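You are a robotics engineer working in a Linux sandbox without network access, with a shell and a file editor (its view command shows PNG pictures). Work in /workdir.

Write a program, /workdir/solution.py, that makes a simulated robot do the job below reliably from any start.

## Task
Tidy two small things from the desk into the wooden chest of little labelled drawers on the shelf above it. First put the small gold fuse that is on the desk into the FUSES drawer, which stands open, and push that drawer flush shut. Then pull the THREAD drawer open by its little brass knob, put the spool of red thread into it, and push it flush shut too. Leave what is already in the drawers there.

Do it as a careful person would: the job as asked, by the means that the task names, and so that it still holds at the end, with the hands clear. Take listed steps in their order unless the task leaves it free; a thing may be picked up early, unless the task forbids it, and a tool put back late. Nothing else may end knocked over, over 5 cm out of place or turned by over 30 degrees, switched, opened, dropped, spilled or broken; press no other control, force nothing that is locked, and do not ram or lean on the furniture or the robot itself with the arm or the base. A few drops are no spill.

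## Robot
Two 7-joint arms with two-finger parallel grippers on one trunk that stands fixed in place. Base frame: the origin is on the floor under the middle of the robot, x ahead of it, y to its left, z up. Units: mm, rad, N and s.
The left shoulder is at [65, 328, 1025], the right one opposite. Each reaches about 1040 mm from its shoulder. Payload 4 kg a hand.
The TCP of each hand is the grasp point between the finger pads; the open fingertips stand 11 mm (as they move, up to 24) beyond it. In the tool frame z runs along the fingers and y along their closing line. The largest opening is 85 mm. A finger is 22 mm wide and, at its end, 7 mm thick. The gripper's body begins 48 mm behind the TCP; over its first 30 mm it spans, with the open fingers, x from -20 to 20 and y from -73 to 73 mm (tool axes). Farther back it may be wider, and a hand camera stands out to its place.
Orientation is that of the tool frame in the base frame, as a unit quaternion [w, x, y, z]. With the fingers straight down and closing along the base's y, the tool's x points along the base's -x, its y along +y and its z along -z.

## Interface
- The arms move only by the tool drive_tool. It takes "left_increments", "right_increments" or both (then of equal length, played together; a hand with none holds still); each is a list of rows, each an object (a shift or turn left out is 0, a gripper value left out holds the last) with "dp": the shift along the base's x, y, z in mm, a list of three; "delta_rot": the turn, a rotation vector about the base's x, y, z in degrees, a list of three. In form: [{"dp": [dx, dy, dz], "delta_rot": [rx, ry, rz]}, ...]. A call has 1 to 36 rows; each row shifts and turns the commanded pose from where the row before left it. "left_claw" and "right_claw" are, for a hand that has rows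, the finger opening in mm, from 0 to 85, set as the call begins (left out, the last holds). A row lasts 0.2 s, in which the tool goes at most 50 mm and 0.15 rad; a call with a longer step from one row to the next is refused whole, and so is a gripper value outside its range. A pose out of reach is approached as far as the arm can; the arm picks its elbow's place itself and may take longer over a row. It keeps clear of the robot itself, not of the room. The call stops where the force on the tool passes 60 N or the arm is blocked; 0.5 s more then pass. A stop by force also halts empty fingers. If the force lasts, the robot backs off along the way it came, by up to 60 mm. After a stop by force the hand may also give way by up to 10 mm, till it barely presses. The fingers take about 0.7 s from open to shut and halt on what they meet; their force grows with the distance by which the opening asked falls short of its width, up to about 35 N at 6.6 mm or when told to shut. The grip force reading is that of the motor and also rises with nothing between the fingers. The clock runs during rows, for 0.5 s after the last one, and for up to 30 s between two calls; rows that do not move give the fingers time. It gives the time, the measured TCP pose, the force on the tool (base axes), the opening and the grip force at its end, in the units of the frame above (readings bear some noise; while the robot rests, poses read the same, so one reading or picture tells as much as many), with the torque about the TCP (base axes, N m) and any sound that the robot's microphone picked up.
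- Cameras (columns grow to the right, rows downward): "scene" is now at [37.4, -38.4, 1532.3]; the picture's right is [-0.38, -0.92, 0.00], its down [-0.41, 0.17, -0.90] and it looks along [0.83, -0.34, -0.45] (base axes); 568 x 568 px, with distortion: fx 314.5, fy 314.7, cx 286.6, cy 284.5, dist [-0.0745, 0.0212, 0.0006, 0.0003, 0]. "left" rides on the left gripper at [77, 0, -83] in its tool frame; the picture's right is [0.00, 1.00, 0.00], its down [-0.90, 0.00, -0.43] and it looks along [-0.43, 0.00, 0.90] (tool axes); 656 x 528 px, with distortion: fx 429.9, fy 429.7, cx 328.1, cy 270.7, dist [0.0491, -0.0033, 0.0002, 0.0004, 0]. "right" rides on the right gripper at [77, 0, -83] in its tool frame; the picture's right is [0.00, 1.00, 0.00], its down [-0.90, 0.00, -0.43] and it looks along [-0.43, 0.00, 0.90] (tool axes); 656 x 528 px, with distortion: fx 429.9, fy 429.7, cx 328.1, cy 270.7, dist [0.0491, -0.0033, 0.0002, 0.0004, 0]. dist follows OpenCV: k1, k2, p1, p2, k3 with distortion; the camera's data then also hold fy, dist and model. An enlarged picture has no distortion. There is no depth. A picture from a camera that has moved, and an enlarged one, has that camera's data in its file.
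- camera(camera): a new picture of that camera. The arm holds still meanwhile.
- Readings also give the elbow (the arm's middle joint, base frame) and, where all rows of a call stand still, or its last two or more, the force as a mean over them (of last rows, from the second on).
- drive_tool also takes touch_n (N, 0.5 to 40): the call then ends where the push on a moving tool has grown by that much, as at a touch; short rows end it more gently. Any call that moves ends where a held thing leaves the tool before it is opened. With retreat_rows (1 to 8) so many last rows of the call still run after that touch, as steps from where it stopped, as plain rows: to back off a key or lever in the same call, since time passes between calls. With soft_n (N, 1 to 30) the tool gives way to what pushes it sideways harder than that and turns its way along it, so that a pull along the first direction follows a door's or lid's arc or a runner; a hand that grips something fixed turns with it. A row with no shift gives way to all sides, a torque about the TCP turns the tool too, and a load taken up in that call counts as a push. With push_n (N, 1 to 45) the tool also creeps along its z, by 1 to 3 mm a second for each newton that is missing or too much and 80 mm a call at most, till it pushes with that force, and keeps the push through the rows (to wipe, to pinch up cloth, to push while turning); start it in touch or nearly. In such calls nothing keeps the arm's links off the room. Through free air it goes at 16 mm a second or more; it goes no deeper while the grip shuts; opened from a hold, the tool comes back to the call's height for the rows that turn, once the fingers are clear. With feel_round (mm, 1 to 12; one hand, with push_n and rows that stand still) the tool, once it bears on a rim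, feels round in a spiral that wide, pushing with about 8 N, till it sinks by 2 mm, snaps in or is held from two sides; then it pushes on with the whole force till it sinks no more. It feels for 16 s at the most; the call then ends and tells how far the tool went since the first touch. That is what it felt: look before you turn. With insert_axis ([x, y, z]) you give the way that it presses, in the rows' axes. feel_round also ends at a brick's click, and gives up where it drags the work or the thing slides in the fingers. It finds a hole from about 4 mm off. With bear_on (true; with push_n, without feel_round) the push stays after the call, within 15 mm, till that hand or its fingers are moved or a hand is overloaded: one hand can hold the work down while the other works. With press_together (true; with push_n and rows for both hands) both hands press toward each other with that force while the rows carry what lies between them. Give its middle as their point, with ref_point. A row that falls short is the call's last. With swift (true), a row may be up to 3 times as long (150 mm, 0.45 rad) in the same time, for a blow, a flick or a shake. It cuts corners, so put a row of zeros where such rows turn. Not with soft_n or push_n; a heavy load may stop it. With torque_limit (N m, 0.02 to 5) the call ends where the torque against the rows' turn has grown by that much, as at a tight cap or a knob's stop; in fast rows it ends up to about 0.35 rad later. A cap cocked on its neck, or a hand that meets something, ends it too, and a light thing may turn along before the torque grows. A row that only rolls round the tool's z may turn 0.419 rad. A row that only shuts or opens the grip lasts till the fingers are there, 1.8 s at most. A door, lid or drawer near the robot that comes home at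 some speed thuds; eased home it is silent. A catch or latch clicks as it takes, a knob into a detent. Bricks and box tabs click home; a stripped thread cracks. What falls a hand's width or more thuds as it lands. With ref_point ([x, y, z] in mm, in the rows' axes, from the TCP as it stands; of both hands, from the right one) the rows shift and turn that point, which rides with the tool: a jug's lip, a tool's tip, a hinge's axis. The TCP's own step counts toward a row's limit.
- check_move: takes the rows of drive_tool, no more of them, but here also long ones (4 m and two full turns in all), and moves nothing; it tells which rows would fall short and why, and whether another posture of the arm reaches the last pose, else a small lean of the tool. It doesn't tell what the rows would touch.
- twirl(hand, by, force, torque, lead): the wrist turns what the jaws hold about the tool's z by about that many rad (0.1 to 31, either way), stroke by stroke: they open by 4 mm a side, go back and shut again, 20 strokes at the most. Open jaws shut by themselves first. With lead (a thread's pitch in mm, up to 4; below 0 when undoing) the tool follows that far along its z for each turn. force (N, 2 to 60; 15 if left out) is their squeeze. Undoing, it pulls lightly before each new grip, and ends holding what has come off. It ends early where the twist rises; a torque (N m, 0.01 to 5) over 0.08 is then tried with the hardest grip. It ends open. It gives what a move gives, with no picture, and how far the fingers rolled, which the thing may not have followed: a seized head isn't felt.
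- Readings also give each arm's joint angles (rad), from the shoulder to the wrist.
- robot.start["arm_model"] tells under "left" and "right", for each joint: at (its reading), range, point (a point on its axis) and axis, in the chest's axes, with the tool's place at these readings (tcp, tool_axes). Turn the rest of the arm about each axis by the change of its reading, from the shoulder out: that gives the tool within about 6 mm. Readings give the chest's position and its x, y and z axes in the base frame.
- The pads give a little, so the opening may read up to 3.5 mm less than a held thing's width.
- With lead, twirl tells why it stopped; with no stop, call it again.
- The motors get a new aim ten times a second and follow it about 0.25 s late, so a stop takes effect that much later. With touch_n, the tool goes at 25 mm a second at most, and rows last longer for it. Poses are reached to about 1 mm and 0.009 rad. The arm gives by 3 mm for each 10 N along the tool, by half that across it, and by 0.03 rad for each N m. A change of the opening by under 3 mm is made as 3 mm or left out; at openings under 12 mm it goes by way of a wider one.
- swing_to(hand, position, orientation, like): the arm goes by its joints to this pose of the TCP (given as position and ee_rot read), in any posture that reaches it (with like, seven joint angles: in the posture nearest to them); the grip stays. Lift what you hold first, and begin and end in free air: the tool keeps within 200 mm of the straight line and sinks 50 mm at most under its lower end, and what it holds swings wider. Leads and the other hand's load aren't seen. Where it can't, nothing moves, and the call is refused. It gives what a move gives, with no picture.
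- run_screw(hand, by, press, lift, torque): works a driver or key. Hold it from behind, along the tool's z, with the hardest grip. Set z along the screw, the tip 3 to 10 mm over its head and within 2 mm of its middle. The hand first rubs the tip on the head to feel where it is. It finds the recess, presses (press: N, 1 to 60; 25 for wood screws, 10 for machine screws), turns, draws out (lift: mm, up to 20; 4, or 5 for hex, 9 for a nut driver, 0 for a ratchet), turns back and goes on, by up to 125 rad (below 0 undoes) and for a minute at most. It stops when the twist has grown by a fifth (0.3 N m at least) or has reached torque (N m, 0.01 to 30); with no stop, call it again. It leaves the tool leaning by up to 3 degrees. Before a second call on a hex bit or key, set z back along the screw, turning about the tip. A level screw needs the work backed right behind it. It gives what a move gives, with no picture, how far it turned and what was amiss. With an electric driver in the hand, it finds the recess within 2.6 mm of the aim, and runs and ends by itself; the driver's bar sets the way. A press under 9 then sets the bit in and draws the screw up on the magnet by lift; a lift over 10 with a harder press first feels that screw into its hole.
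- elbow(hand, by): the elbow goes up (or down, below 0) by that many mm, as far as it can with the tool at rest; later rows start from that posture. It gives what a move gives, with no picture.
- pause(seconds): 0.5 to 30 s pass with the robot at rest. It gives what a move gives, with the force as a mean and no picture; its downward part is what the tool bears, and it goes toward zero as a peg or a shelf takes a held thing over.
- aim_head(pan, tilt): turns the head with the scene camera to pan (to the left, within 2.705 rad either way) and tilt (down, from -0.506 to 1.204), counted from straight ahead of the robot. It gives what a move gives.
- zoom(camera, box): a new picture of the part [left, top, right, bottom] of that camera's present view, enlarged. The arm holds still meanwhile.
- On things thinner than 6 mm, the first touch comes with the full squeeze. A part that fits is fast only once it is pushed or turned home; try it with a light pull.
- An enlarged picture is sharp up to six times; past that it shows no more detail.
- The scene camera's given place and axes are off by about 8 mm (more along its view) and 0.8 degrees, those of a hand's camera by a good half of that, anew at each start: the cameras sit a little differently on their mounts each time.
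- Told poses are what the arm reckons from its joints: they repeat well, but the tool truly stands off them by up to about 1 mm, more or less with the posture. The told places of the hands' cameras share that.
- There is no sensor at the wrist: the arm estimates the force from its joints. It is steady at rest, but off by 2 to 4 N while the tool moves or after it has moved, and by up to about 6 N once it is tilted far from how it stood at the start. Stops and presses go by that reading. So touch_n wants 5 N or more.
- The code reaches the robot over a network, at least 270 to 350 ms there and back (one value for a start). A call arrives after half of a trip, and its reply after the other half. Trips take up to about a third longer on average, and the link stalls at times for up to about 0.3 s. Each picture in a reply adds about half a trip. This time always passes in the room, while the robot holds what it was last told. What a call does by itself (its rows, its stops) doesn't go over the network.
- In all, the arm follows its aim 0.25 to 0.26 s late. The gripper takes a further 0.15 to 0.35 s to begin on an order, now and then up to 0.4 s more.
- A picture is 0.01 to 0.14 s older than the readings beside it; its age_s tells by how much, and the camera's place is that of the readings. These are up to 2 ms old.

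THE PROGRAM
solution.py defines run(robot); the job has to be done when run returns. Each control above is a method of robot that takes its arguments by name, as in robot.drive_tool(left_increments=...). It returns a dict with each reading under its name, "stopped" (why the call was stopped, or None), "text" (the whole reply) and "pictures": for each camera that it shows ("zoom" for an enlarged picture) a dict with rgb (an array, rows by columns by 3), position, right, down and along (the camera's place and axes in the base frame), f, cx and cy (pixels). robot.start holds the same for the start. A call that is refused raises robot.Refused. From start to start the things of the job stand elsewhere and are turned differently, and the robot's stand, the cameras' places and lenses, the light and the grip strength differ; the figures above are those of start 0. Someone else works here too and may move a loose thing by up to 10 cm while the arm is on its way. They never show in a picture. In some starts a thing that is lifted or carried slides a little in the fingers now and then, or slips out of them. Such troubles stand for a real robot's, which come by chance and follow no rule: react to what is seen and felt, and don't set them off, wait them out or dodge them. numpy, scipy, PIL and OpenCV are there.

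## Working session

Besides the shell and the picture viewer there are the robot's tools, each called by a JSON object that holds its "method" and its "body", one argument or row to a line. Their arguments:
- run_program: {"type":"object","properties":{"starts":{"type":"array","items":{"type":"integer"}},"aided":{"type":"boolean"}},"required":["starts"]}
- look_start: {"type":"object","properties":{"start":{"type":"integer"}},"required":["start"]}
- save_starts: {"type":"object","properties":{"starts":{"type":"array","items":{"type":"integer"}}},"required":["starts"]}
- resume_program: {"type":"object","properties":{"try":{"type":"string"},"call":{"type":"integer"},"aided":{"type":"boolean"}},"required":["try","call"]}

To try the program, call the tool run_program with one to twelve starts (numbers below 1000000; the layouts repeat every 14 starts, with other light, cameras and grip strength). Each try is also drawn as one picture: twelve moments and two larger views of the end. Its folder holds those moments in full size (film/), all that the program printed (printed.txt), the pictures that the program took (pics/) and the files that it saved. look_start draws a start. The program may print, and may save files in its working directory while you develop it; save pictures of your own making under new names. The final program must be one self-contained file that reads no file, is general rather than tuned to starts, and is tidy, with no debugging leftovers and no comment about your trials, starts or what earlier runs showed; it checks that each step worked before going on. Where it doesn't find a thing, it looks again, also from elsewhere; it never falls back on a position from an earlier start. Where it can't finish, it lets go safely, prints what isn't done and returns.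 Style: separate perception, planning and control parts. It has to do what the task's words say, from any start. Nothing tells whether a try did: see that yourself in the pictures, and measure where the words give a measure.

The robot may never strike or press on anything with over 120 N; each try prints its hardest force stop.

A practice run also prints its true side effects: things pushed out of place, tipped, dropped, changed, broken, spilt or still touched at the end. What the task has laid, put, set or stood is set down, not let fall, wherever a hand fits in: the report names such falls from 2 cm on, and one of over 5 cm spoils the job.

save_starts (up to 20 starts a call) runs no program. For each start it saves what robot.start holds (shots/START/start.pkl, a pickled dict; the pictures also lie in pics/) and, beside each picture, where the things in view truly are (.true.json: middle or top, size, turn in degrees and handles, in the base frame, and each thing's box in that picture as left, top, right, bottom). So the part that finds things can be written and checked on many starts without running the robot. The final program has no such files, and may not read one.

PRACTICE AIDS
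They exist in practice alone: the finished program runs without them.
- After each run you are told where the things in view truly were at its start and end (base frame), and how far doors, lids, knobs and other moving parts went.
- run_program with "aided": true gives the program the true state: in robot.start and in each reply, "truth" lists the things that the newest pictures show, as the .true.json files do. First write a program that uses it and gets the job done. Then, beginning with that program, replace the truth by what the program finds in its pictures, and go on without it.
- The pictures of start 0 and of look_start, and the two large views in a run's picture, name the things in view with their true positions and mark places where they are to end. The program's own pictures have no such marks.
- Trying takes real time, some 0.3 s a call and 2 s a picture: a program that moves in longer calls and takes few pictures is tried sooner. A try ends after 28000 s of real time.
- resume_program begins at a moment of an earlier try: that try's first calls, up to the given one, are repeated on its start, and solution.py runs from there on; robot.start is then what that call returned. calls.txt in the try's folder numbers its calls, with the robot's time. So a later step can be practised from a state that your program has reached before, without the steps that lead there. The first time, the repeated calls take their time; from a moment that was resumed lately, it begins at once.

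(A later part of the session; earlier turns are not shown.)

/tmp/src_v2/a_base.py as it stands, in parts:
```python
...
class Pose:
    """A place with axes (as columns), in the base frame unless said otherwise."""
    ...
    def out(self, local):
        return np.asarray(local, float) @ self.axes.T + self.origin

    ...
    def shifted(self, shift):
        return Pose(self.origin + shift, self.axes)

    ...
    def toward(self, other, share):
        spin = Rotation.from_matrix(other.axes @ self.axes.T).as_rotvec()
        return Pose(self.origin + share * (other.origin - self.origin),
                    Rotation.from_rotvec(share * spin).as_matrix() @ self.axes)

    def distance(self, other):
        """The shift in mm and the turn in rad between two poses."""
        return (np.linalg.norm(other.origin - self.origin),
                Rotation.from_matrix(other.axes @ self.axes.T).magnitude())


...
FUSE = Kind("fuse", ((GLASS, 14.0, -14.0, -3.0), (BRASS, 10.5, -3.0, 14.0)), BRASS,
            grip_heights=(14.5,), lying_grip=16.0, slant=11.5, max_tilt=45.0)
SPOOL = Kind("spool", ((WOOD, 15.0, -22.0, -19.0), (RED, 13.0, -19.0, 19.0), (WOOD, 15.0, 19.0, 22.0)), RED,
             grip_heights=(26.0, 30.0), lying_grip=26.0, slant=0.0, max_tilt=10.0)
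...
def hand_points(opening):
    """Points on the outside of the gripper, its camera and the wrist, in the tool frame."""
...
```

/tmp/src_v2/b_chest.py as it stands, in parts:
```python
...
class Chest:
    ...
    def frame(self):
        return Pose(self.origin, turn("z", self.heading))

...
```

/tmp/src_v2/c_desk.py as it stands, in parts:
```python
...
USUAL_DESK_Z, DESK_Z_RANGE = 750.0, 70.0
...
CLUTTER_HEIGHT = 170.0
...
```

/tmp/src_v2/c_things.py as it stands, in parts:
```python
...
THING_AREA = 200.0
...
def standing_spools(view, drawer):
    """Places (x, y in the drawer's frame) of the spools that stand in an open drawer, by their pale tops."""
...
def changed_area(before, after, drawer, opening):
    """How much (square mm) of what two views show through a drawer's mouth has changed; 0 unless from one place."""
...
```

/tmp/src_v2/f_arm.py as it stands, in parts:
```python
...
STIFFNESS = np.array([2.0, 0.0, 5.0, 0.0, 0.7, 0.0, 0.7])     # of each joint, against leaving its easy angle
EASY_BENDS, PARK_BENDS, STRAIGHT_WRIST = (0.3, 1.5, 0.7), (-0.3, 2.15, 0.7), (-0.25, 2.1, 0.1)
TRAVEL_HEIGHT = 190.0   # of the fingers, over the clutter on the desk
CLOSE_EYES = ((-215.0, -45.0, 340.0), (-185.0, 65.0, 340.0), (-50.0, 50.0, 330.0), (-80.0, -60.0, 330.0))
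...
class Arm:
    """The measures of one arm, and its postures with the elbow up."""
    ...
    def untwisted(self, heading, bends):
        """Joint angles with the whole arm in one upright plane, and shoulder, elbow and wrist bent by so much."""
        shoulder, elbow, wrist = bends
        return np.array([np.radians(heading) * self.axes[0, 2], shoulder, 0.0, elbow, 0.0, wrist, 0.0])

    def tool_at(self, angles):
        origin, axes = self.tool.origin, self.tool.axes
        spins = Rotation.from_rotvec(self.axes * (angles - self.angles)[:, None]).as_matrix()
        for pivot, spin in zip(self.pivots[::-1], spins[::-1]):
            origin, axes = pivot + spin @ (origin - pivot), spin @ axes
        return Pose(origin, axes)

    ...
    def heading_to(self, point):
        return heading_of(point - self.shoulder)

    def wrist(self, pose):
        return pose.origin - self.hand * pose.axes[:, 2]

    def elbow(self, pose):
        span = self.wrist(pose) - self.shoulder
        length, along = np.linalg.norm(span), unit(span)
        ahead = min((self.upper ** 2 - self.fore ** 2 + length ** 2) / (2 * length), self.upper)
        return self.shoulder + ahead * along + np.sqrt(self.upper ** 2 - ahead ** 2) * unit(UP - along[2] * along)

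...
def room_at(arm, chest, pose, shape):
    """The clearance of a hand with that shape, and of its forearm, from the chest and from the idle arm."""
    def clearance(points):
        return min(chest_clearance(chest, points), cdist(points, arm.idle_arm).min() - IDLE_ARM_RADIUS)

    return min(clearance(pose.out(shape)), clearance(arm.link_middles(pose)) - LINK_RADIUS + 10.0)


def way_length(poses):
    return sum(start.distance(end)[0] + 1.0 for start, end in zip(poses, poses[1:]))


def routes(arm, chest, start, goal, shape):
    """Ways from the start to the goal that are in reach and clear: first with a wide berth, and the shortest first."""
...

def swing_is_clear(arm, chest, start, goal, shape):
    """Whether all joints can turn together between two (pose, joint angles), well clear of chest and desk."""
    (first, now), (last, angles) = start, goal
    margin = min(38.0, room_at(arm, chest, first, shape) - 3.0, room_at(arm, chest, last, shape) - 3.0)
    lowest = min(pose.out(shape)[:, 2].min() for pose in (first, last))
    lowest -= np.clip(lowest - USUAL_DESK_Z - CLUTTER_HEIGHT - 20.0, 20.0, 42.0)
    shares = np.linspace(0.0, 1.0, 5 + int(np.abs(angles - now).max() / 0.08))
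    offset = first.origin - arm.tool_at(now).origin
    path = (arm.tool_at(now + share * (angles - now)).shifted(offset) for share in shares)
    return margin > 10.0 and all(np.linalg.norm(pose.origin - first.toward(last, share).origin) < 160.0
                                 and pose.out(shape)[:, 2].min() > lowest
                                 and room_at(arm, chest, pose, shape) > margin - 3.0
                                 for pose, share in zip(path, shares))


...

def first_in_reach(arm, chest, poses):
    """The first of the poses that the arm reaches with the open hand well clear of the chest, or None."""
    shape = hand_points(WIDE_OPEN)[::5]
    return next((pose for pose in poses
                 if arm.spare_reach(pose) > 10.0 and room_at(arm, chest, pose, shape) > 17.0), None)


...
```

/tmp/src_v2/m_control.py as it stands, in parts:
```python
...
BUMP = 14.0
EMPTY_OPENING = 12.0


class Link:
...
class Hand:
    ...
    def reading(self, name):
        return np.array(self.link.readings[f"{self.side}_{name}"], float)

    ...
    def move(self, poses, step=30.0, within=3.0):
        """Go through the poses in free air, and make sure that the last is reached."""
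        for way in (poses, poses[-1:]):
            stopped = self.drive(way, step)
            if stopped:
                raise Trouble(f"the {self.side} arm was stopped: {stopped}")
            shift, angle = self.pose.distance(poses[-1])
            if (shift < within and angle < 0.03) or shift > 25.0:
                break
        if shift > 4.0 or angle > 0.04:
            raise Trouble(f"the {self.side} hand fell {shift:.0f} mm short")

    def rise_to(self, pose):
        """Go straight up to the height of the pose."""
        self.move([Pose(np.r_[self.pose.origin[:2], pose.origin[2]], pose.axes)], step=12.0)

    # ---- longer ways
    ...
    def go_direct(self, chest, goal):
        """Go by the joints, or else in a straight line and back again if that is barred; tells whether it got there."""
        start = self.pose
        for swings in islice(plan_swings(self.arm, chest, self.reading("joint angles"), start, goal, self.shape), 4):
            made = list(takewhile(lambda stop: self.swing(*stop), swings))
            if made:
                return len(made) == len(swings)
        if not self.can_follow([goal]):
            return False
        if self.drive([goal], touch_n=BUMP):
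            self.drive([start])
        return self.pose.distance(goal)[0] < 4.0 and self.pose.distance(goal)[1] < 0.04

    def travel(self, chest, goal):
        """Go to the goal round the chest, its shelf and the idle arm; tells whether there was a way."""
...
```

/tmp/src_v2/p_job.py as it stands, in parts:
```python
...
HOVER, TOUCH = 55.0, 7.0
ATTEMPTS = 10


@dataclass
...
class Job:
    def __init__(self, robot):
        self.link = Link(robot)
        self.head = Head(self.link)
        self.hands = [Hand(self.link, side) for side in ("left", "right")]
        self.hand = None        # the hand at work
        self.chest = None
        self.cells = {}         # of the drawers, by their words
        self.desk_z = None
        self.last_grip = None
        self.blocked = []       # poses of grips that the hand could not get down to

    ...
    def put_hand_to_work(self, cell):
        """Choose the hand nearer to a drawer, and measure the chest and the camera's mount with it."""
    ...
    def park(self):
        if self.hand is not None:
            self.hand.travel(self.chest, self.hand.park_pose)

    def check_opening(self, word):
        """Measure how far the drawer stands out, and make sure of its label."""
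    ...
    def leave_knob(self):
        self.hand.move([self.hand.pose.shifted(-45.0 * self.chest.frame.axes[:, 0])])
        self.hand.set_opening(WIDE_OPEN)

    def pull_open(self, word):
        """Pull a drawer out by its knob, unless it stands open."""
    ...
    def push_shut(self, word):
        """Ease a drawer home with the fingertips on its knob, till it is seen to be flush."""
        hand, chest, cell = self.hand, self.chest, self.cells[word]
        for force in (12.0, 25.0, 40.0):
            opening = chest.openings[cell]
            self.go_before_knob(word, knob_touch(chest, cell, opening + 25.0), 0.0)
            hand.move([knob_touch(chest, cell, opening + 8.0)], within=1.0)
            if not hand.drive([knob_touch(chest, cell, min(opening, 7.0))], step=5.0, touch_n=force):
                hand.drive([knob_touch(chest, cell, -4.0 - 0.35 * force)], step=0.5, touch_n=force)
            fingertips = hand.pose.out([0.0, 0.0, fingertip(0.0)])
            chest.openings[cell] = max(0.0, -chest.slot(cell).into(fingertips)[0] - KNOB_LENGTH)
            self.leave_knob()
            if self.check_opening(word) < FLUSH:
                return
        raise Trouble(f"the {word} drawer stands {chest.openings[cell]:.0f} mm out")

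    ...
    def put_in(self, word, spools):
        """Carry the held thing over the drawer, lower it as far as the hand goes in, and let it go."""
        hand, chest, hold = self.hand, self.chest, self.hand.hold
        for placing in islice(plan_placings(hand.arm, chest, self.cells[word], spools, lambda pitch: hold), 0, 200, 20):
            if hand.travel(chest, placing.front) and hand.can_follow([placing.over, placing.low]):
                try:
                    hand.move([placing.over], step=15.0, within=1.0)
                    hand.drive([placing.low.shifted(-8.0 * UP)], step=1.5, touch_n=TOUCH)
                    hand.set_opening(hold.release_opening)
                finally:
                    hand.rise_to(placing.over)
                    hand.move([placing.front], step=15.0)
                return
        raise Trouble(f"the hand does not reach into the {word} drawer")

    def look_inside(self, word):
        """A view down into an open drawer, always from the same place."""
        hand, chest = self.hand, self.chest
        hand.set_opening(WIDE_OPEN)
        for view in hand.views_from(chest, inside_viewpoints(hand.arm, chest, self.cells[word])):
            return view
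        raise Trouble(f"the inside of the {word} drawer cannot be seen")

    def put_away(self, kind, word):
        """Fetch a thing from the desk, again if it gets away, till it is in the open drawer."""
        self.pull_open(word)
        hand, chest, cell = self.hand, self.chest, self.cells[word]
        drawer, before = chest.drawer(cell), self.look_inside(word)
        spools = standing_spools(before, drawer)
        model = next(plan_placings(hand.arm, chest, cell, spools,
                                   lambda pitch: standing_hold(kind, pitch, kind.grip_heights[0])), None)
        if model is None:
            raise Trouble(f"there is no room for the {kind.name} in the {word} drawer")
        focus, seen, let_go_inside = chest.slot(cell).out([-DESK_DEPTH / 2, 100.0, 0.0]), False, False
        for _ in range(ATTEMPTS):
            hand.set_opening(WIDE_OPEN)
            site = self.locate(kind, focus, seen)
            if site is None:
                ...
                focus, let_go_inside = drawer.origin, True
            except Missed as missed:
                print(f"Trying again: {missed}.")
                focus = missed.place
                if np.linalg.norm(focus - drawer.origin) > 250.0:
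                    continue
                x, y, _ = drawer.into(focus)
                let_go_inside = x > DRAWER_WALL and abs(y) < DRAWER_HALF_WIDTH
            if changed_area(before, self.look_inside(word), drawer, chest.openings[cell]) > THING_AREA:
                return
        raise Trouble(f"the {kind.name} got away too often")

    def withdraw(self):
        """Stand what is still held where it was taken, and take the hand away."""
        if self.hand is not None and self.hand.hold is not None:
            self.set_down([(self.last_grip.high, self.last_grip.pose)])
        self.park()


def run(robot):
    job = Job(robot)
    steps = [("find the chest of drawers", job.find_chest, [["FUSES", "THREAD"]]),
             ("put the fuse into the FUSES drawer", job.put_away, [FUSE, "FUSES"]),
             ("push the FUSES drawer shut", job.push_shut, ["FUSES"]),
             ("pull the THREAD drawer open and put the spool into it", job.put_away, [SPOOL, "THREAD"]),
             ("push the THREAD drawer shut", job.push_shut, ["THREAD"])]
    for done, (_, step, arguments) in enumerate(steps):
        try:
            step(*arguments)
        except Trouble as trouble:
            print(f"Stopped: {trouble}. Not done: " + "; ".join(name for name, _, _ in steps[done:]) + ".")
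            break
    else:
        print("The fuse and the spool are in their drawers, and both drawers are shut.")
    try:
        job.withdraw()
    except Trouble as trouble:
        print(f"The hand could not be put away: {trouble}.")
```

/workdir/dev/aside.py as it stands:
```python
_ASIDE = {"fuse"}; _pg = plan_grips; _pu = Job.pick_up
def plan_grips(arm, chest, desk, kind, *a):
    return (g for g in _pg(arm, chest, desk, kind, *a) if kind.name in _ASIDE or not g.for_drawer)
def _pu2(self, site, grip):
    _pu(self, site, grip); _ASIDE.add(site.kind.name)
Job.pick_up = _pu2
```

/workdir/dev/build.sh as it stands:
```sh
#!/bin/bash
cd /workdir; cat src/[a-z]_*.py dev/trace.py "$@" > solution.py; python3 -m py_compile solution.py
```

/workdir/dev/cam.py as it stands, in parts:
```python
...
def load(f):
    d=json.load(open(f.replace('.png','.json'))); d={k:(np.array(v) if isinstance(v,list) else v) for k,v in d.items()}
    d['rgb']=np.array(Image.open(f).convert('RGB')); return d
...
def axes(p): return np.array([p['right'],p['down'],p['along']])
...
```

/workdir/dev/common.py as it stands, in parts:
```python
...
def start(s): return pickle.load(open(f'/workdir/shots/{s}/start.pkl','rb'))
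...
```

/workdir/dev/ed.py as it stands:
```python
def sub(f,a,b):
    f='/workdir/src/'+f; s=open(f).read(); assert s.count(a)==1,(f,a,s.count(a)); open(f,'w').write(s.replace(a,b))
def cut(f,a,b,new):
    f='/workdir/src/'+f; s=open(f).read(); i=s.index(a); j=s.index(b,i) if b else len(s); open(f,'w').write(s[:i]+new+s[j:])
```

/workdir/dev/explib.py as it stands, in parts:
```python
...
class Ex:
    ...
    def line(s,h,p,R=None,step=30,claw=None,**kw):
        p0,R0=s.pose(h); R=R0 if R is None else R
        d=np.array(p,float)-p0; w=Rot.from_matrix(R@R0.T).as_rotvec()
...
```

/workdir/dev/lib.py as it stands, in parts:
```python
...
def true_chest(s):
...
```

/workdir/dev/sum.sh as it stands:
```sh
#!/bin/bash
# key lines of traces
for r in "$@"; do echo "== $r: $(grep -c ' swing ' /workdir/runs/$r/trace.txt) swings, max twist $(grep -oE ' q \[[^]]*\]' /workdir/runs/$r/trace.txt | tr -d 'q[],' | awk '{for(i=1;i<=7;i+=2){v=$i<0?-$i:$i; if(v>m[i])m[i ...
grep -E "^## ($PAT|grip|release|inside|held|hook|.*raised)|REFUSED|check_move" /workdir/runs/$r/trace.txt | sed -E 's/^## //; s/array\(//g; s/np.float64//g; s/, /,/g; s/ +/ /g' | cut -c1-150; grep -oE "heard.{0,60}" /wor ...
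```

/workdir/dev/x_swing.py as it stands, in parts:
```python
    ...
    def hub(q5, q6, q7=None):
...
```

```bash
cd /workdir && python3 - <<'E'
import sys; sys.path.insert(0,'dev')
from ed import *
F='f_arm.py'
sub(F,'''EASY_BENDS, PARK_BENDS, STRAIGHT_WRIST = (0.3, 1.5, 0.7), (-0.3, 2.15, 0.7), (-0.25, 2.1, 0.1)
''','''EASY_BENDS, PARK_BENDS = (0.3, 1.5, 0.7), (-0.3, 2.15, 0.7)
HUB_BENDS = ((-0.15, 2.3, -0.25), (-0.25, 1.95, 0.25))      # with the wrist bent a little up, and a little down
LADEN_TWIST = 0.8       # rad; the most at which the wrist of a laden hand can bend over
''')
cut(F,'def swing_is_clear','def first_in_reach','''def swing_is_clear(arm, chest, start, goal, shape, laden):
    """Whether the arm can swing between two (pose, joint angles), well clear of chest and desk.

    An empty hand goes as all joints turn together; a laden one may also be led along the straight line.
    """
    (first, now), (last, angles) = start, goal
    if laden and now[5] * angles[5] < 0.0 and max(abs(now[4]), abs(angles[4])) > LADEN_TWIST:
        return False
    margin = min(38.0, room_at(arm, chest, first, shape) - 3.0, room_at(arm, chest, last, shape) - 3.0)
    lowest = min(pose.out(shape)[:, 2].min() for pose in (first, last))
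    lowest -= np.clip(lowest - USUAL_DESK_Z - CLUTTER_HEIGHT - 20.0, 20.0, 42.0)
    offset = first.origin - arm.tool_at(now).origin

    def is_clear(share):
        swung, straight = arm.tool_at(now + share * (angles - now)).shifted(offset), first.toward(last, share)
        return swung.distance(straight)[0] < 160.0 and all(
            pose.out(shape)[:, 2].min() > lowest and room_at(arm, chest, pose, shape) > margin - 3.0
            for pose in ((swung, straight) if laden else (swung,)))

    return margin > 10.0 and all(map(is_clear, np.linspace(0.0, 1.0, 5 + int(np.abs(angles - now).max() / 0.08))))


def plan_swings(arm, chest, now, start, goal, shape, laden):
    """Lists of stops (pose, joint angles), best first, by which to swing to the goal and arrive little twisted.

    The wrist may turn over on the straight way, or else at a hub before the shoulder, with the arm untwisted.
    """
    heading = arm.heading_to((start.origin + goal.origin) / 2)
    hubs = sorted((arm.untwisted(heading, bends) for bends in HUB_BENDS), key=lambda hub: hub[5] * now[5] < 0.0)
    places = [(start, [now]), *((start.toward(goal, share), None) for share in (0.25, 0.5, 0.75)),
              *((arm.tool_at(hub), [hub]) for hub in hubs), (goal, None)]
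    last = len(places) - 1

    @lru_cache(None)
    def stops(k):
        pose, postures = places[k]
        return [(pose, angles) for angles in postures or arm.postures(pose)]

    def ways_to(stop, before):
        for choice, other in enumerate(stops(before)):
            if swing_is_clear(arm, chest, other, stop, shape[::5], laden) and first_way_to(before, choice) is not None:
                yield first_way_to(before, choice) + [stop]

    @lru_cache(None)
    def first_way_to(k, choice):
        return next((way for before in range(k) for way in ways_to(stops(k)[choice], before)), None) if k else []

    def cost(way):
        return np.abs(way[-1][1][2::2]).max() + 0.1 * len(way) + way_length([start] + [pose for pose, _ in way]) / 800

    for stop in stops(last)[:1]:
        yield from ways_to(stop, 0)
    yield from sorted((way for rank, stop in enumerate(stops(last)) for before in range(0 if rank else 1, last)
                       for way in ways_to(stop, before)), key=cost)


''')
F='m_control.py'
sub(F,'''        start = self.pose
        for swings in islice(plan_swings(self.arm, chest, self.reading("joint angles"), start, goal, self.shape), 4):
''','''        start, angles, laden = self.pose, self.reading("joint angles"), self.hold is not None
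        for swings in islice(plan_swings(self.arm, chest, angles, start, goal, self.shape, laden), 4):
''')
sub(F,'''        if shift > 4.0 or angle > 0.04:
''','''        if max(shift, 100.0 * angle) > max(within, 4.0):
''')
sub(F,'''        self.move([Pose(np.r_[self.pose.origin[:2], pose.origin[2]], pose.axes)], step=12.0)
''','''        self.move([Pose(np.r_[self.pose.origin[:2], pose.origin[2]], pose.axes)], step=12.0, within=ROUGHLY)
''')
sub(F,'''EMPTY_OPENING = 12.0
''','''EMPTY_OPENING = 12.0
ROUGHLY = 10.0          # by which a move away from something may fall short
''')
F='p_job.py'
sub(F,'''                    hand.move([placing.front], step=15.0)
''','''                    hand.move([placing.front], step=15.0, within=ROUGHLY)
''')
sub(F,'''        self.hand.move([self.hand.pose.shifted(-45.0 * self.chest.frame.axes[:, 0])])
''','''        self.hand.move([self.hand.pose.shifted(-45.0 * self.chest.frame.axes[:, 0])], within=ROUGHLY)
''')
sub(F,'''        self.desk_z = None
        self.last_grip''','''        self.first_looks = {}   # into the open drawers, by their words
        self.desk_z = None
        self.last_grip''')
sub(F,'''            self.hand.travel(self.chest, self.hand.park_pose)
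''','''            self.hand.travel(self.chest, self.hand.park_pose)
            self.hand = None
''')
sub(F,'''        hand, chest, cell = self.hand, self.chest, self.cells[word]
        for force in (12.0, 25.0, 40.0):
''','''        self.put_hand_to_work(self.cells[word])
        hand, chest, cell = self.hand, self.chest, self.cells[word]
        for force in (12.0, 25.0, 40.0):
''')
sub(F,'''    def put_away(self, kind, word):
        """Fetch a thing from the desk, again if it gets away, till it is in the open drawer."""
        self.pull_open(word)
        hand, chest, cell = self.hand, self.chest, self.cells[word]
        drawer, before = chest.drawer(cell), self.look_inside(word)
        spools = standing_spools(before, drawer)
''','''    def has_gained(self, word):
        """Whether something has come into an open drawer since the first look into it."""
        view, cell = self.look_inside(word), self.cells[word]
        first = self.first_looks.setdefault(word, view)
        return changed_area(first, view, self.chest.drawer(cell), self.chest.openings[cell]) > THING_AREA

    def put_away(self, kind, word):
        """Fetch a thing from the desk, again if it gets away, till it is in the open drawer."""
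        self.pull_open(word)
        if self.has_gained(word):
            return
        hand, chest, cell = self.hand, self.chest, self.cells[word]
        drawer = chest.drawer(cell)
        spools = standing_spools(self.first_looks[word], drawer)
''')
sub(F,'''            if changed_area(before, self.look_inside(word), drawer, chest.openings[cell]) > THING_AREA:
''','''            if self.has_gained(word):
''')
cut(F,'def run(robot):',None,'''def attempt(job, step, arguments):
    """Do a step; if it goes wrong, take the hand away and do it once more."""
    try:
        step(*arguments)
    except FAULTS as fault:
        print(f"Starting the step anew: {fault}.")
        job.withdraw()
        step(*arguments)


def run(robot):
    job = Job(robot)
    steps = [("find the chest of drawers", job.find_chest, [["FUSES", "THREAD"]]),
             ("put the fuse into the FUSES drawer", job.put_away, [FUSE, "FUSES"]),
             ("push the FUSES drawer shut", job.push_shut, ["FUSES"]),
             ("pull the THREAD drawer open and put the spool into it", job.put_away, [SPOOL, "THREAD"]),
             ("push the THREAD drawer shut", job.push_shut, ["THREAD"])]
    for done, (_, step, arguments) in enumerate(steps):
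        try:
            attempt(job, step, arguments)
        except FAULTS as fault:
            print(f"Stopped: {fault}. Not done: " + "; ".join(name for name, _, _ in steps[done:]) + ".")
            break
    else:
        print("The fuse and the spool are in their drawers, and both drawers are shut.")
    try:
        job.withdraw()
    except FAULTS as fault:
        print(f"The hand could not be put away: {fault}.")
''')
sub(F,'''ATTEMPTS = 10
''','''ATTEMPTS = 10
FAULTS = (Trouble, ValueError, cv2.error)       # the last two where a picture defeats a fit
''')
E
cat > dev/t17.py <<'E'
from lib import *
import time
s=pickle.load(open('/workdir/shots/8/start.pkl','rb'))
def test(side,lay,q,qg,op):
    a=Arm(s,side); b=Arm(s,'left' if side=='right' else 'right'); c=true_chest(lay)
    pp=b.untwisted(32*np.sign(b.shoulder[1]),PARK_BENDS); P=b.tool_at(pp)
    a.idle_arm=np.vstack([np.linspace(P.origin,b.wrist(P),7),np.linspace(b.wrist(P),b.elbow(P),7)])
    shape=hand_points(op); q=np.array(q); p=a.tool_at(q); g=a.tool_at(np.array(qg)); print('--')
    t=time.time(); way=next(routes(a,c,p,g,shape),None)
    for v in way:
        w=next(plan_swings(a,c,q,p,v,shape,True),[])
        print(v.origin.round(),round(room_at(a,c,v,shape)),[(x.origin.round().tolist(),y.round(1).tolist()) for x,y in w[:-1]],w and w[-1][1].round(1),round(time.time()-t,2))
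        p=v; q=w[-1][1] if w else a.postures(v)[0]
test('left',8,[0.1,0.7,-0.0,1.7,0.4,-0.4,-0.2],[0.3,0.28,-0.0,1.17,-0.4,0.5,0.4],22)
test('right',11,[0.8,0.4,-0.0,2.2,-1.3,-1.0,0.5],[0.0,0.2,0.0,1.2,-0.1,0.6,0.1],29)
test('right',9,[1.0,0.6,-0.0,1.8,-1.4,-0.9,0.7],[0.4,0.2,0.0,1.2,0.4,0.6,-0.4],29)
E
cd dev && python3 t17.py
```

```text
--
[ 739.  134. 1172.] 50 [] [ 0.2  0.3  0.   1.7  1.4 -0.2 -1.3] 0.18
[ 725.   62. 1364.] 50 [([527.0, 170.0, 1169.0], [0.3, -0.2, 0.0, 2.3, 0.0, -0.2, 0.0])] [ 0.3  0.3 -0.   1.2 -0.4  0.5  0.4] 1.06
--
[ 735. -311. 1363.] 50 [([547.0, -255.0, 1169.0], [0.1, -0.2, 0.0, 2.3, 0.0, -0.2, 0.0])] [ 0.   0.2  0.   1.2 -0.1  0.6  0.1] 1.4
--
[ 706. -130. 1375.] 50 [([502.0, -112.0, 1169.0], [0.5, -0.2, 0.0, 2.3, 0.0, -0.2, 0.0])] [ 0.4  0.2 -0.   1.2  0.4  0.6 -0.4] 0.95
```

```bash
cd /workdir && dev/build.sh dev/aside.py
```

```text
(no output)
```

{"method": "run_program", "body": {
  "starts": [64,53,51],
  "aided": true
}}

```text
start 64: the program ran to its end; ended at 663 s after 218 calls; force stops 0; side effects: none; picture: runs/022_start64/film.png
truly, at the start (base frame, mm): plug fuse middle [872.0, 242.0, 774.0], turned 72.0 degrees; fuses drawer middle [894.0, 44.0, 1261.0], slid to 110.0 (shut 0.0, open 115.0); thread drawer middle [1004.0, -61.0, 1261.0], slid to 0.0 (shut 0.0, open 115.0); thread spool middle [558.0, 60.0, 782.0], turned -124.0 degrees; brooch middle [580.0, -240.0, 766.0], turned -90.0 degrees; rechargeable battery middle [580.0, -463.0, 766.0], turned -90.0 degrees; pill cup middle [600.0, 470.0, 780.0], turned -90.0 degrees
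truly, at the end (base frame, mm): plug fuse middle [976.0, 41.0, 1253.0], turned 26.0 degrees; fuses drawer middle [1004.0, 44.0, 1261.0], slid to -0.0 (shut 0.0, open 115.0); thread drawer middle [1004.0, -61.0, 1261.0], slid to -0.0 (shut 0.0, open 115.0); rechargeable battery middle [580.0, -508.0, 766.0], turned -90.0 degrees; rechargeable battery middle [580.0, -553.0, 766.0], turned -90.0 degrees; rechargeable battery middle [580.0, -463.0, 766.0], turned -90.0 degrees; pill cup middle [600.0, 470.0, 780.0], turned -90.0 degrees; shopping list middle [580.0, -680.0, 761.0], its own corners [[506.0, -636.0, 760.0], [515.0, -736.0, 761.0], [654.0, -724.0, 760.0], [645.0, -624.0, 760.0]], 100% lying open; plant mister trigger middle [743.0, 664.0, 964.0], turned to -0.0 degrees (shut 0.0, open 24.0); plant mister middle [712.0, 676.0, 908.0], turned 70.0 degrees
truly, parts that move: fuses drawer slides from 0 (shut) to 115 (open) mm: 110 at the start, -0 to 110.1 on the way, -0 at the end; thread drawer slides from 0 (shut) to 115 (open) mm: 0 at the start, 0 to 107.6 on the way, -0 at the end; plant mister trigger turns from 0 (shut) to 24 (open) degrees: -0 at the start, -0 to -0 on the way, -0 at the end; chalk drawer slides from 0 (shut) to 115 (open) mm: 0 at the start, 0 to 0 on the way, 0 at the end; spares drawer slides from 0 (shut) to 115 (open) mm: 0 at the start, 0 to 0 on the way, 0 at the end; magnets drawer slides from 0 (shut) to 115 (open) mm: 0 at the start, 0 to 0 on the way, 0 at the end; dice drawer slides from 0 (shut) to 115 (open) mm: 0 at the start, 0 to 0 on the way, 0 at the end; rings drawer slides from 0 (shut) to 115 (open) mm: 0 at the start, 0 to 0 on the way, 0 at the end
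The fuse and the spool are in their drawers, and both drawers are shut.

start 53: the program ran to its end; ended at 565 s after 188 calls; force stops 0; side effects: none; picture: runs/022_start53/film.png
truly, at the start (base frame, mm): plug fuse middle [686.0, 132.0, 774.0], turned 57.0 degrees; fuses drawer middle [894.0, -156.0, 1261.0], slid to 110.0 (shut 0.0, open 115.0); thread drawer middle [1004.0, -261.0, 1261.0], slid to 0.0 (shut 0.0, open 115.0); thread spool middle [672.0, -106.0, 782.0], turned -4.0 degrees; reading glasses middle [580.0, -300.0, 769.0], turned -90.0 degrees; pill cup middle [600.0, 270.0, 780.0], turned -90.0 degrees; plant mister trigger middle [743.0, 464.0, 964.0], turned to -0.0 degrees (shut 0.0, open 24.0); brooch middle [580.0, -440.0, 766.0], turned -90.0 degrees; plant mister middle [712.0, 476.0, 908.0], turned 70.0 degrees
truly, at the end (base frame, mm): fuses drawer middle [1004.0, -156.0, 1261.0], slid to -0.0 (shut 0.0, open 115.0); thread drawer middle [1004.0, -261.0, 1261.0], slid to -0.0 (shut 0.0, open 115.0); thread spool middle [980.0, -279.0, 1261.0], turned 10.0 degrees; brooch middle [580.0, -440.0, 766.0], turned -90.0 degrees; plant mister middle [712.0, 476.0, 908.0], turned 70.0 degrees; plant mister trigger middle [743.0, 464.0, 964.0], turned to -0.0 degrees (shut 0.0, open 24.0); rechargeable battery middle [580.0, -663.0, 766.0], turned -90.0 degrees; rechargeable battery middle [580.0, -708.0, 766.0], turned -90.0 degrees; reading glasses middle [580.0, -300.0, 769.0], turned -90.0 degrees
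truly, parts that move: fuses drawer slides from 0 (shut) to 115 (open) mm: 110 at the start, -0 to 110 on the way, -0 at the end; thread drawer slides from 0 (shut) to 115 (open) mm: 0 at the start, 0 to 107.2 on the way, -0 at the end; plant mister trigger turns from 0 (shut) to 24 (open) degrees: -0 at the start, -0 to -0 on the way, -0 at the end; magnets drawer slides from 0 (shut) to 115 (open) mm: 0 at the start, 0 to 0 on the way, 0 at the end; chalk drawer slides from 0 (shut) to 115 (open) mm: 0 at the start, 0 to 0 on the way, 0 at the end; rings drawer slides from 0 (shut) to 115 (open) mm: 0 at the start, 0 to 0 on the way, 0 at the end; spares drawer slides from 0 (shut) to 115 (open) mm: 0 at the start, 0 to 0 on the way, 0 at the end; beads drawer slides from 0 (shut) to 115 (open) mm: 0 at the start, 0 to 0 on the way, 0 at the end
The fuse and the spool are in their drawers, and both drawers are shut.

start 51: the program ran to its end; ended at 680 s after 214 calls; force stops 0; side effects: none; picture: runs/022_start51/film.png
truly, at the start (base frame, mm): plug fuse middle [641.0, 100.0, 774.0], turned -98.0 degrees; fuses drawer middle [894.0, 44.0, 1261.0], slid to 110.0 (shut 0.0, open 115.0); thread drawer middle [1004.0, -61.0, 1261.0], slid to 0.0 (shut 0.0, open 115.0); thread spool middle [611.0, 17.0, 782.0], turned 112.0 degrees; brooch middle [580.0, -240.0, 766.0], turned -90.0 degrees; rechargeable battery middle [580.0, -463.0, 766.0], turned -90.0 degrees; pill cup middle [600.0, 470.0, 780.0], turned -90.0 degrees
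truly, at the end (base frame, mm): plug fuse middle [971.0, 31.0, 1253.0], turned -97.0 degrees; fuses drawer middle [1004.0, 44.0, 1261.0], slid to -0.0 (shut 0.0, open 115.0); thread drawer middle [1004.0, -61.0, 1261.0], slid to -0.0 (shut 0.0, open 115.0); rechargeable battery middle [580.0, -508.0, 766.0], turned -90.0 degrees; rechargeable battery middle [580.0, -553.0, 766.0], turned -90.0 degrees; rechargeable battery middle [580.0, -463.0, 766.0], turned -90.0 degrees; pill cup middle [600.0, 470.0, 780.0], turned -90.0 degrees; shopping list middle [580.0, -680.0, 761.0], its own corners [[506.0, -636.0, 760.0], [515.0, -736.0, 761.0], [654.0, -724.0, 760.0], [645.0, -624.0, 760.0]], 100% lying open; plant mister trigger middle [743.0, 664.0, 964.0], turned to -0.0 degrees (shut 0.0, open 24.0); plant mister middle [712.0, 676.0, 908.0], turned 70.0 degrees
truly, parts that move: fuses drawer slides from 0 (shut) to 115 (open) mm: 110 at the start, -0 to 110.8 on the way, -0 at the end; thread drawer slides from 0 (shut) to 115 (open) mm: 0 at the start, 0 to 109 on the way, -0 at the end; plant mister trigger turns from 0 (shut) to 24 (open) degrees: -0 at the start, -0 to -0 on the way, -0 at the end; chalk drawer slides from 0 (shut) to 115 (open) mm: 0 at the start, 0 to 0 on the way, 0 at the end; spares drawer slides from 0 (shut) to 115 (open) mm: 0 at the start, 0 to 0 on the way, 0 at the end; magnets drawer slides from 0 (shut) to 115 (open) mm: 0 at the start, 0 to 0 on the way, 0 at the end; dice drawer slides from 0 (shut) to 115 (open) mm: 0 at the start, 0 to 0 on the way, 0 at the end; rings drawer slides from 0 (shut) to 115 (open) mm: 0 at the start, 0 to 0 on the way, 0 at the end
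The fuse and the spool are in their drawers, and both drawers are shut.
```

```bash
cd /workdir && PAT='set_down' dev/sum.sh 022_start64 022_start53 022_start51
```

```text
== 022_start64: 85 swings, max twist 1.4 1.4 2.4 2
17 swing_to REFUSED : it found no way there; nothing moved [ 763. 164. 1445.] [0.3,0.3,0.0,0.9,0.3,0.6,-0.9]
inside FUSES []
inside changed 0
54 check_move left hand would fall short: row 1 (row 1: joint 7 at its end (1 is at the shoulder); short by 25.0 mm and 0.122 rad; another posture of 
55 check_move left hand would fall short: row 1 (row 1: joint 7 at its end (1 is at the shoulder); short by 25.0 mm and 0.122 rad; another posture of 
57 check_move left hand would fall short: row 1 (row 1: joint 7 at its end (1 is at the shoulder); short by 16.0 mm and 0.122 rad; another posture of 
grip fuse head 18 pitch 61 / 21.0 op 29 clear -4.8 cost 160 True
release fuse at [38.2 -3.8 3.5] fall 33.8 pitch 24 yaw -24
inside FUSES [('plug f',[47.0,-4.0,-35.0],0)]
inside changed 496
113 swing_to REFUSED : it found no way there; nothing moved [ 799. -95. 1384.] [0.3,0.4,0.0,1.1,0.2,0.3,-0.2]
inside THREAD [('thread',[38.0,11.0,-29.0],0),('thread',[93.0,-13.0,-29.0],0)]
inside changed 0
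grip spool head 62 pitch 34 / 18.0 op 46 clear 19.5 cost 85 False
release on desk 0.9887417956454101
set_down done; cpu 53
grip spool head -11 pitch 22 / 18.0 op 46 clear 11.3 cost 11 True
release spool at [ 54.1 -19.4 7.9] fall 35.6 pitch 21 yaw 12
inside THREAD [('thread',[55.0,-14.0,-29.0],0),('thread',[38.0,11.0,-29.0],0),('thread',[93.0,-13.0,-29.0],0)]
inside changed 917
heard: thud
== 022_start53: 69 swings, max twist 1.5 1.4 2.5 2.9
inside FUSES []
inside changed 0
grip fuse head 36 pitch 31 / 27.0 op 37 clear 13.9 cost 1 True
release fuse at [57.7 -9.1 -1.3] fall 33.2 pitch 24 yaw 0
inside FUSES [('plug f',[117.0,-6.0,-36.0],180)]
inside changed 764
inside THREAD [('thread',[37.0,12.0,-28.0],0),('thread',[92.0,-12.0,-28.0],0)]
inside changed 0
grip spool head 20 pitch 43 / 24.0 op 46 clear 37.3 cost 88 False
release on desk -0.26803372231916
set_down done; cpu 47
grip spool head -13 pitch 24 / 24.0 op 46 clear 15.3 cost 1 True
release spool at [ 53.9 -20. 8.1] fall 36.0 pitch 24 yaw 6
inside THREAD [('thread',[52.0,-18.0,-28.0],0),('thread',[37.0,12.0,-28.0],0),('thread',[92.0,-12.0,-28.0],0)]
inside changed 871
== 022_start51: 85 swings, max twist 1.4 1.4 1.9 2
inside FUSES []
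inside changed 0
grip fuse head -21 pitch 29 / 21.0 op 37 clear 13.7 cost 3 True
release fuse at [38. -9.8 5.5] fall 39.7 pitch 21 yaw -30
inside FUSES [('plug f',[42.0,-13.0,-36.0],0)]
inside changed 469
inside THREAD [('thread',[37.0,13.0,-29.0],0),('thread',[93.0,-10.0,-29.0],0)]
inside changed 0
grip spool head 32 pitch 34 / 15.0 op 46 clear 29.6 cost 88 False
release on desk -0.6520833322774706
set_down done; cpu 43
grip spool head 74 pitch 23 / 15.0 op 46 clear 13.3 cost 14 True
release spool at [ 53.5 -18.7 8.3] fall 35.8 pitch 21 yaw 18
inside THREAD [('thread',[54.0,-13.0,-29.0],0),('thread',[37.0,13.0,-29.0],0),('thread',[93.0,-10.0,-29.0],0)]
inside changed 897
```

```bash
cd /workdir && cat dev/slip.py && dev/build.sh dev/slip.py
```

```text
SLIPS = {"fuse": 2, "spool": 2}; RNG = []
def _rng(link):
    if not RNG: RNG.append(np.random.default_rng(int(link.start["pictures"]["scene"]["f"] * 1000) + SEED))
    return RNG[0]
SEED = 0
def _drop(self):
    h = self.hold; self.hold = None
    self.link.call("drive_tool", **{f"{self.side}_increments": [{}], f"{self.side}_claw": 42.0})
    self.link.call("drive_tool", **{f"{self.side}_increments": [{}], f"{self.side}_claw": 0.0})
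    self.hold = h; LOG("## FAKE slip", h.kind.name, self.pose.origin)
    self.order("pause", seconds=0.5)
def _rise(self, pose, f=Hand.rise_to):
    if self.hold is not None and SLIPS[self.hold.kind.name] > 0 and self.pose.origin[2] < 900:
        SLIPS[self.hold.kind.name] -= 1; r = _rng(self.link); p = self.pose.shifted(45 * UP)
        self.drive([p], step=12.0)
        up = abs((p.axes @ self.hold.pose.axes)[2, 2]) > 0.7
        if up:
            q = Pose(p.origin, turn("z", r.uniform(-35, 35)) @ Rotation.from_rotvec(UP * 0 + np.radians(r.uniform(35, 45)) * unit(np.cross(UP, p.axes[:, 2]))).as_matrix() @ p.axes @ turn("z", r.uniform(-30, 30)))
            self.drive([q], touch_n=9.0)
        _drop(self)
    f(self, pose)
Hand.rise_to = _rise
```

{"method": "run_program", "body": {
  "starts": [70,73,75,80],
  "aided": true
}}

```text
start 70: the program ran to its end; ended at 1313 s after 825 calls; force stops 0; side effects: none; picture: runs/023_start70/film.png
truly, at the start (base frame, mm): plug fuse middle [671.0, -138.0, 774.0], turned 132.0 degrees; fuses drawer middle [875.0, -459.0, 1261.0], slid to 110.0 (shut 0.0, open 115.0); thread drawer middle [879.0, -611.0, 1261.0], slid to 0.0 (shut 0.0, open 115.0); thread spool middle [750.0, -272.0, 782.0], turned -157.0 degrees; brooch middle [453.0, -438.0, 766.0], turned -135.0 degrees; reading glasses middle [552.0, -339.0, 769.0], turned -135.0 degrees; Monday evening lid middle [480.0, -582.0, 784.0], turned to -0.0 degrees (shut 0.0, open 125.0); Tuesday evening lid middle [462.0, -600.0, 784.0], turned to -0.0 degrees (shut 0.0, open 125.0)
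truly, at the end (base frame, mm): fuses drawer middle [953.0, -537.0, 1261.0], slid to -0.0 (shut 0.0, open 115.0); thread drawer middle [803.0, -536.0, 1261.0], slid to 106.8 (shut 0.0, open 115.0); thread spool middle [754.0, -168.0, 774.0], turned -82.0 degrees; thread drawer inside top [805.0, -538.0, 1239.0], turned -135.0 degrees; Wednesday evening lid middle [443.0, -619.0, 784.0], turned to -0.0 degrees (shut 0.0, open 125.0); Tuesday evening lid middle [462.0, -600.0, 784.0], turned to -0.0 degrees (shut 0.0, open 125.0); Thursday evening lid middle [425.0, -637.0, 784.0], turned to -0.0 degrees (shut 0.0, open 125.0); Monday evening lid middle [480.0, -582.0, 784.0], turned to -0.0 degrees (shut 0.0, open 125.0); rechargeable battery middle [295.0, -596.0, 766.0], turned -135.0 degrees; Friday evening lid middle [407.0, -656.0, 784.0], turned to -0.0 degrees (shut 0.0, open 125.0); Saturday evening lid middle [388.0, -674.0, 784.0], turned to -0.0 degrees (shut 0.0, open 125.0); brooch middle [453.0, -438.0, 766.0], turned -135.0 degrees; evening pill box middle [426.0, -638.0, 771.0], turned -135.0 degrees; Sunday evening lid middle [370.0, -692.0, 784.0], turned to -0.0 degrees (shut 0.0, open 125.0); rechargeable battery middle [263.0, -628.0, 766.0], turned -135.0 degrees; rechargeable battery middle [231.0, -659.0, 766.0], turned -135.0 degrees
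truly, parts that move: fuses drawer slides from 0 (shut) to 115 (open) mm: 110 at the start, -0 to 110.2 on the way, -0 at the end; thread drawer slides from 0 (shut) to 115 (open) mm: 0 at the start, 0 to 106.8 on the way, 106.8 at the end; Monday evening lid turns from 0 (shut) to 125 (open) degrees: -0 at the start, -0 to -0 on the way, -0 at the end; Tuesday evening lid turns from 0 (shut) to 125 (open) degrees: -0 at the start, -0 to -0 on the way, -0 at the end; Wednesday evening lid turns from 0 (shut) to 125 (open) degrees: -0 at the start, -0 to -0 on the way, -0 at the end; Thursday evening lid turns from 0 (shut) to 125 (open) degrees: -0 at the start, -0 to -0 on the way, -0 at the end; Friday evening lid turns from 0 (shut) to 125 (open) degrees: -0 at the start, -0 to -0 on the way, -0 at the end; Saturday evening lid turns from 0 (shut) to 125 (open) degrees: -0 at the start, -0 to -0 on the way, -0 at the end
Trying again: the fuse slipped from the fingers.
Trying again: the fuse slipped from the fingers.
Trying again: the spool slipped from the fingers.
Trying again: the spool slipped from the fingers.
Starting the step anew: the hand does not reach into the THREAD drawer.
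Stopped: the hand does not reach into the THREAD drawer. Not done: pull the THREAD drawer open and put the spool into it; push the THREAD drawer shut.

start 73: the program ran to its end; ended at 1144 s after 433 calls; force stops 0; side effects: kept fuses on the floor; picture: runs/023_start73/film.png
truly, at the start (base frame, mm): plug fuse middle [691.0, -507.0, 774.0], turned -16.0 degrees; fuses drawer middle [344.0, -894.0, 1261.0], slid to 110.0 (shut 0.0, open 115.0); thread drawer middle [239.0, -1004.0, 1261.0], slid to 0.0 (shut 0.0, open 115.0)
truly, at the end (base frame, mm): plug fuse middle [347.0, -323.0, 14.0], turned -27.0 degrees; fuses drawer middle [344.0, -894.0, 1261.0], slid to 110.0 (shut 0.0, open 115.0); thread drawer middle [239.0, -1004.0, 1261.0], slid to 0.0 (shut 0.0, open 115.0); thread spool middle [310.0, -755.0, 782.0], turned 140.0 degrees; right hearing aid middle [421.0, -596.0, 765.0], turned -180.0 degrees; left hearing aid middle [501.0, -596.0, 765.0], turned -180.0 degrees; reading glasses middle [200.0, -580.0, 769.0], turned 180.0 degrees; hearing aid dryer dry key middle [416.0, -763.0, 791.0], slid to -0.0 (shut 0.0, open 4.0); hearing aid dryer lid middle [440.0, -835.0, 821.0], turned to -0.0 degrees (shut 0.0, open 105.0); hearing aid dryer middle [440.0, -813.0, 787.0], turned 180.0 degrees; ultrasonic cleaner lid middle [170.0, -848.0, 862.0], turned to -0.0 degrees (shut 0.0, open 105.0); ultrasonic cleaner clean key middle [124.0, -758.0, 793.0], slid to -0.0 (shut 0.0, open 4.0)
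truly, parts that move: fuses drawer slides from 0 (shut) to 115 (open) mm: 110 at the start, 110 to 110 on the way, 110 at the end; thread drawer slides from 0 (shut) to 115 (open) mm: 0 at the start, 0 to 0 on the way, 0 at the end; ultrasonic cleaner lid turns from 0 (shut) to 105 (open) degrees: -0 at the start, -0 to -0 on the way, -0 at the end; ultrasonic cleaner clean key slides from 0 (shut) to 4 (open) mm: -0 at the start, -0 to -0 on the way, -0 at the end; hearing aid dryer dry key slides from 0 (shut) to 4 (open) mm: -0 at the start, -0 to -0 on the way, -0 at the end; hearing aid dryer lid turns from 0 (shut) to 105 (open) degrees: -0 at the start, -0 to -0 on the way, -0 at the end; magnets drawer slides from 0 (shut) to 115 (open) mm: 0 at the start, 0 to 0 on the way, 0 at the end; chalk drawer slides from 0 (shut) to 115 (open) mm: 0 at the start, 0 to 0 on the way, 0 at the end
Trying again: the fuse slipped from the fingers.
Starting the step anew: the fuse was not found on the desk.
Stopped: the fuse was not found on the desk. Not done: put the fuse into the FUSES drawer; push the FUSES drawer shut; pull the THREAD drawer open and put the spool into it; push the THREAD drawer shut.

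start 75: the program ran to its end; ended at 911 s after 339 calls; force stops 0; side effects: none; picture: runs/023_start75/film.png
truly, at the start (base frame, mm): plug fuse middle [692.0, -412.0, 774.0], turned -87.0 degrees; fuses drawer middle [805.0, -530.0, 1261.0], slid to 110.0 (shut 0.0, open 115.0); thread spool middle [618.0, -332.0, 782.0], turned 88.0 degrees; reading glasses middle [481.0, -410.0, 769.0], turned -135.0 degrees; brooch middle [382.0, -509.0, 766.0], turned -135.0 degrees
truly, at the end (base frame, mm): fuses drawer middle [882.0, -608.0, 1261.0], slid to -0.0 (shut 0.0, open 115.0); thread drawer middle [808.0, -682.0, 1261.0], slid to 0.0 (shut 0.0, open 115.0); brooch middle [382.0, -509.0, 766.0], turned -135.0 degrees; Monday evening lid middle [409.0, -653.0, 784.0], turned to -0.0 degrees (shut 0.0, open 125.0); Tuesday evening lid middle [391.0, -671.0, 784.0], turned to -0.0 degrees (shut 0.0, open 125.0); Wednesday evening lid middle [373.0, -689.0, 784.0], turned to -0.0 degrees (shut 0.0, open 125.0); Thursday evening lid middle [354.0, -708.0, 784.0], turned to -0.0 degrees (shut 0.0, open 125.0); reading glasses middle [481.0, -410.0, 769.0], turned -135.0 degrees; ultrasonic cleaner clean key middle [553.0, -590.0, 793.0], slid to -0.0 (shut 0.0, open 4.0); Friday evening lid middle [336.0, -726.0, 784.0], turned to -0.0 degrees (shut 0.0, open 125.0); evening pill box middle [355.0, -709.0, 771.0], turned -135.0 degrees; rechargeable battery middle [224.0, -667.0, 766.0], turned -135.0 degrees; Saturday evening lid middle [318.0, -745.0, 784.0], turned to -0.0 degrees (shut 0.0, open 125.0); ultrasonic cleaner lid middle [649.0, -621.0, 862.0], turned to -0.0 degrees (shut 0.0, open 105.0); Sunday evening lid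 middle [299.0, -763.0, 784.0], turned to -0.0 degrees (shut 0.0, open 125.0); rechargeable battery middle [193.0, -698.0, 766.0], turned -135.0 degrees
truly, parts that move: fuses drawer slides from 0 (shut) to 115 (open) mm: 110 at the start, -0 to 110 on the way, -0 at the end; Monday evening lid turns from 0 (shut) to 125 (open) degrees: -0 at the start, -0 to -0 on the way, -0 at the end; Tuesday evening lid turns from 0 (shut) to 125 (open) degrees: -0 at the start, -0 to -0 on the way, -0 at the end; Wednesday evening lid turns from 0 (shut) to 125 (open) degrees: -0 at the start, -0 to -0 on the way, -0 at the end; Thursday evening lid turns from 0 (shut) to 125 (open) degrees: -0 at the start, -0 to -0 on the way, -0 at the end; ultrasonic cleaner clean key slides from 0 (shut) to 4 (open) mm: -0 at the start, -0 to -0 on the way, -0 at the end; Friday evening lid turns from 0 (shut) to 125 (open) degrees: -0 at the start, -0 to -0 on the way, -0 at the end; Saturday evening lid turns from 0 (shut) to 125 (open) degrees: -0 at the start, -0 to -0 on the way, -0 at the end
Trying again: the fuse slipped from the fingers.
Trying again: the fuse slipped from the fingers.
Trying again: the spool slipped from the fingers.
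Trying again: the spool slipped from the fingers.
The fuse and the spool are in their drawers, and both drawers are shut.

start 80: the program ran to its end; ended at 767 s after 263 calls; force stops 0; side effects: none; picture: runs/023_start80/film.png
truly, at the start (base frame, mm): plug fuse middle [671.0, 37.0, 774.0], turned -146.0 degrees; fuses drawer middle [894.0, -56.0, 1261.0], slid to 110.0 (shut 0.0, open 115.0); thread drawer middle [1004.0, -161.0, 1261.0], slid to 0.0 (shut 0.0, open 115.0); thread spool middle [657.0, -95.0, 782.0], turned 131.0 degrees; pill cup middle [600.0, 370.0, 780.0], turned -90.0 degrees; brooch middle [580.0, -340.0, 766.0], turned -90.0 degrees; reading glasses middle [580.0, -200.0, 769.0], turned -90.0 degrees
truly, at the end (base frame, mm): plug fuse middle [978.0, -66.0, 1253.0], turned -75.0 degrees; fuses drawer middle [1004.0, -56.0, 1261.0], slid to -0.0 (shut 0.0, open 115.0); thread drawer middle [1004.0, -161.0, 1261.0], slid to -0.0 (shut 0.0, open 115.0); thread spool middle [984.0, -178.0, 1261.0], turned 95.0 degrees; rechargeable battery middle [580.0, -563.0, 766.0], turned -90.0 degrees; rechargeable battery middle [580.0, -608.0, 766.0], turned -90.0 degrees; plant mister middle [712.0, 576.0, 908.0], turned 70.0 degrees; plant mister trigger middle [743.0, 564.0, 964.0], turned to -0.0 degrees (shut 0.0, open 24.0); rechargeable battery middle [580.0, -653.0, 766.0], turned -90.0 degrees; pill cup middle [600.0, 370.0, 780.0], turned -90.0 degrees; brooch middle [580.0, -340.0, 766.0], turned -90.0 degrees
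truly, parts that move: fuses drawer slides from 0 (shut) to 115 (open) mm: 110 at the start, -0 to 110.1 on the way, -0 at the end; thread drawer slides from 0 (shut) to 115 (open) mm: 0 at the start, 0 to 108.6 on the way, -0 at the end; plant mister trigger turns from 0 (shut) to 24 (open) degrees: -0 at the start, -0 to -0 on the way, -0 at the end; magnets drawer slides from 0 (shut) to 115 (open) mm: 0 at the start, 0 to 0 on the way, 0 at the end; chalk drawer slides from 0 (shut) to 115 (open) mm: 0 at the start, 0 to 0 on the way, 0 at the end; rings drawer slides from 0 (shut) to 115 (open) mm: 0 at the start, 0 to 0 on the way, 0 at the end; spares drawer slides from 0 (shut) to 115 (open) mm: 0 at the start, 0 to 0 on the way, 0 at the end; beads drawer slides from 0 (shut) to 115 (open) mm: 0 at the start, 0 to 0 on the way, 0 at the end
Trying again: the fuse slipped from the fingers.
Trying again: the fuse slipped from the fingers.
Trying again: the spool slipped from the fingers.
Trying again: the spool slipped from the fingers.
The fuse and the spool are in their drawers, and both drawers are shut.
```

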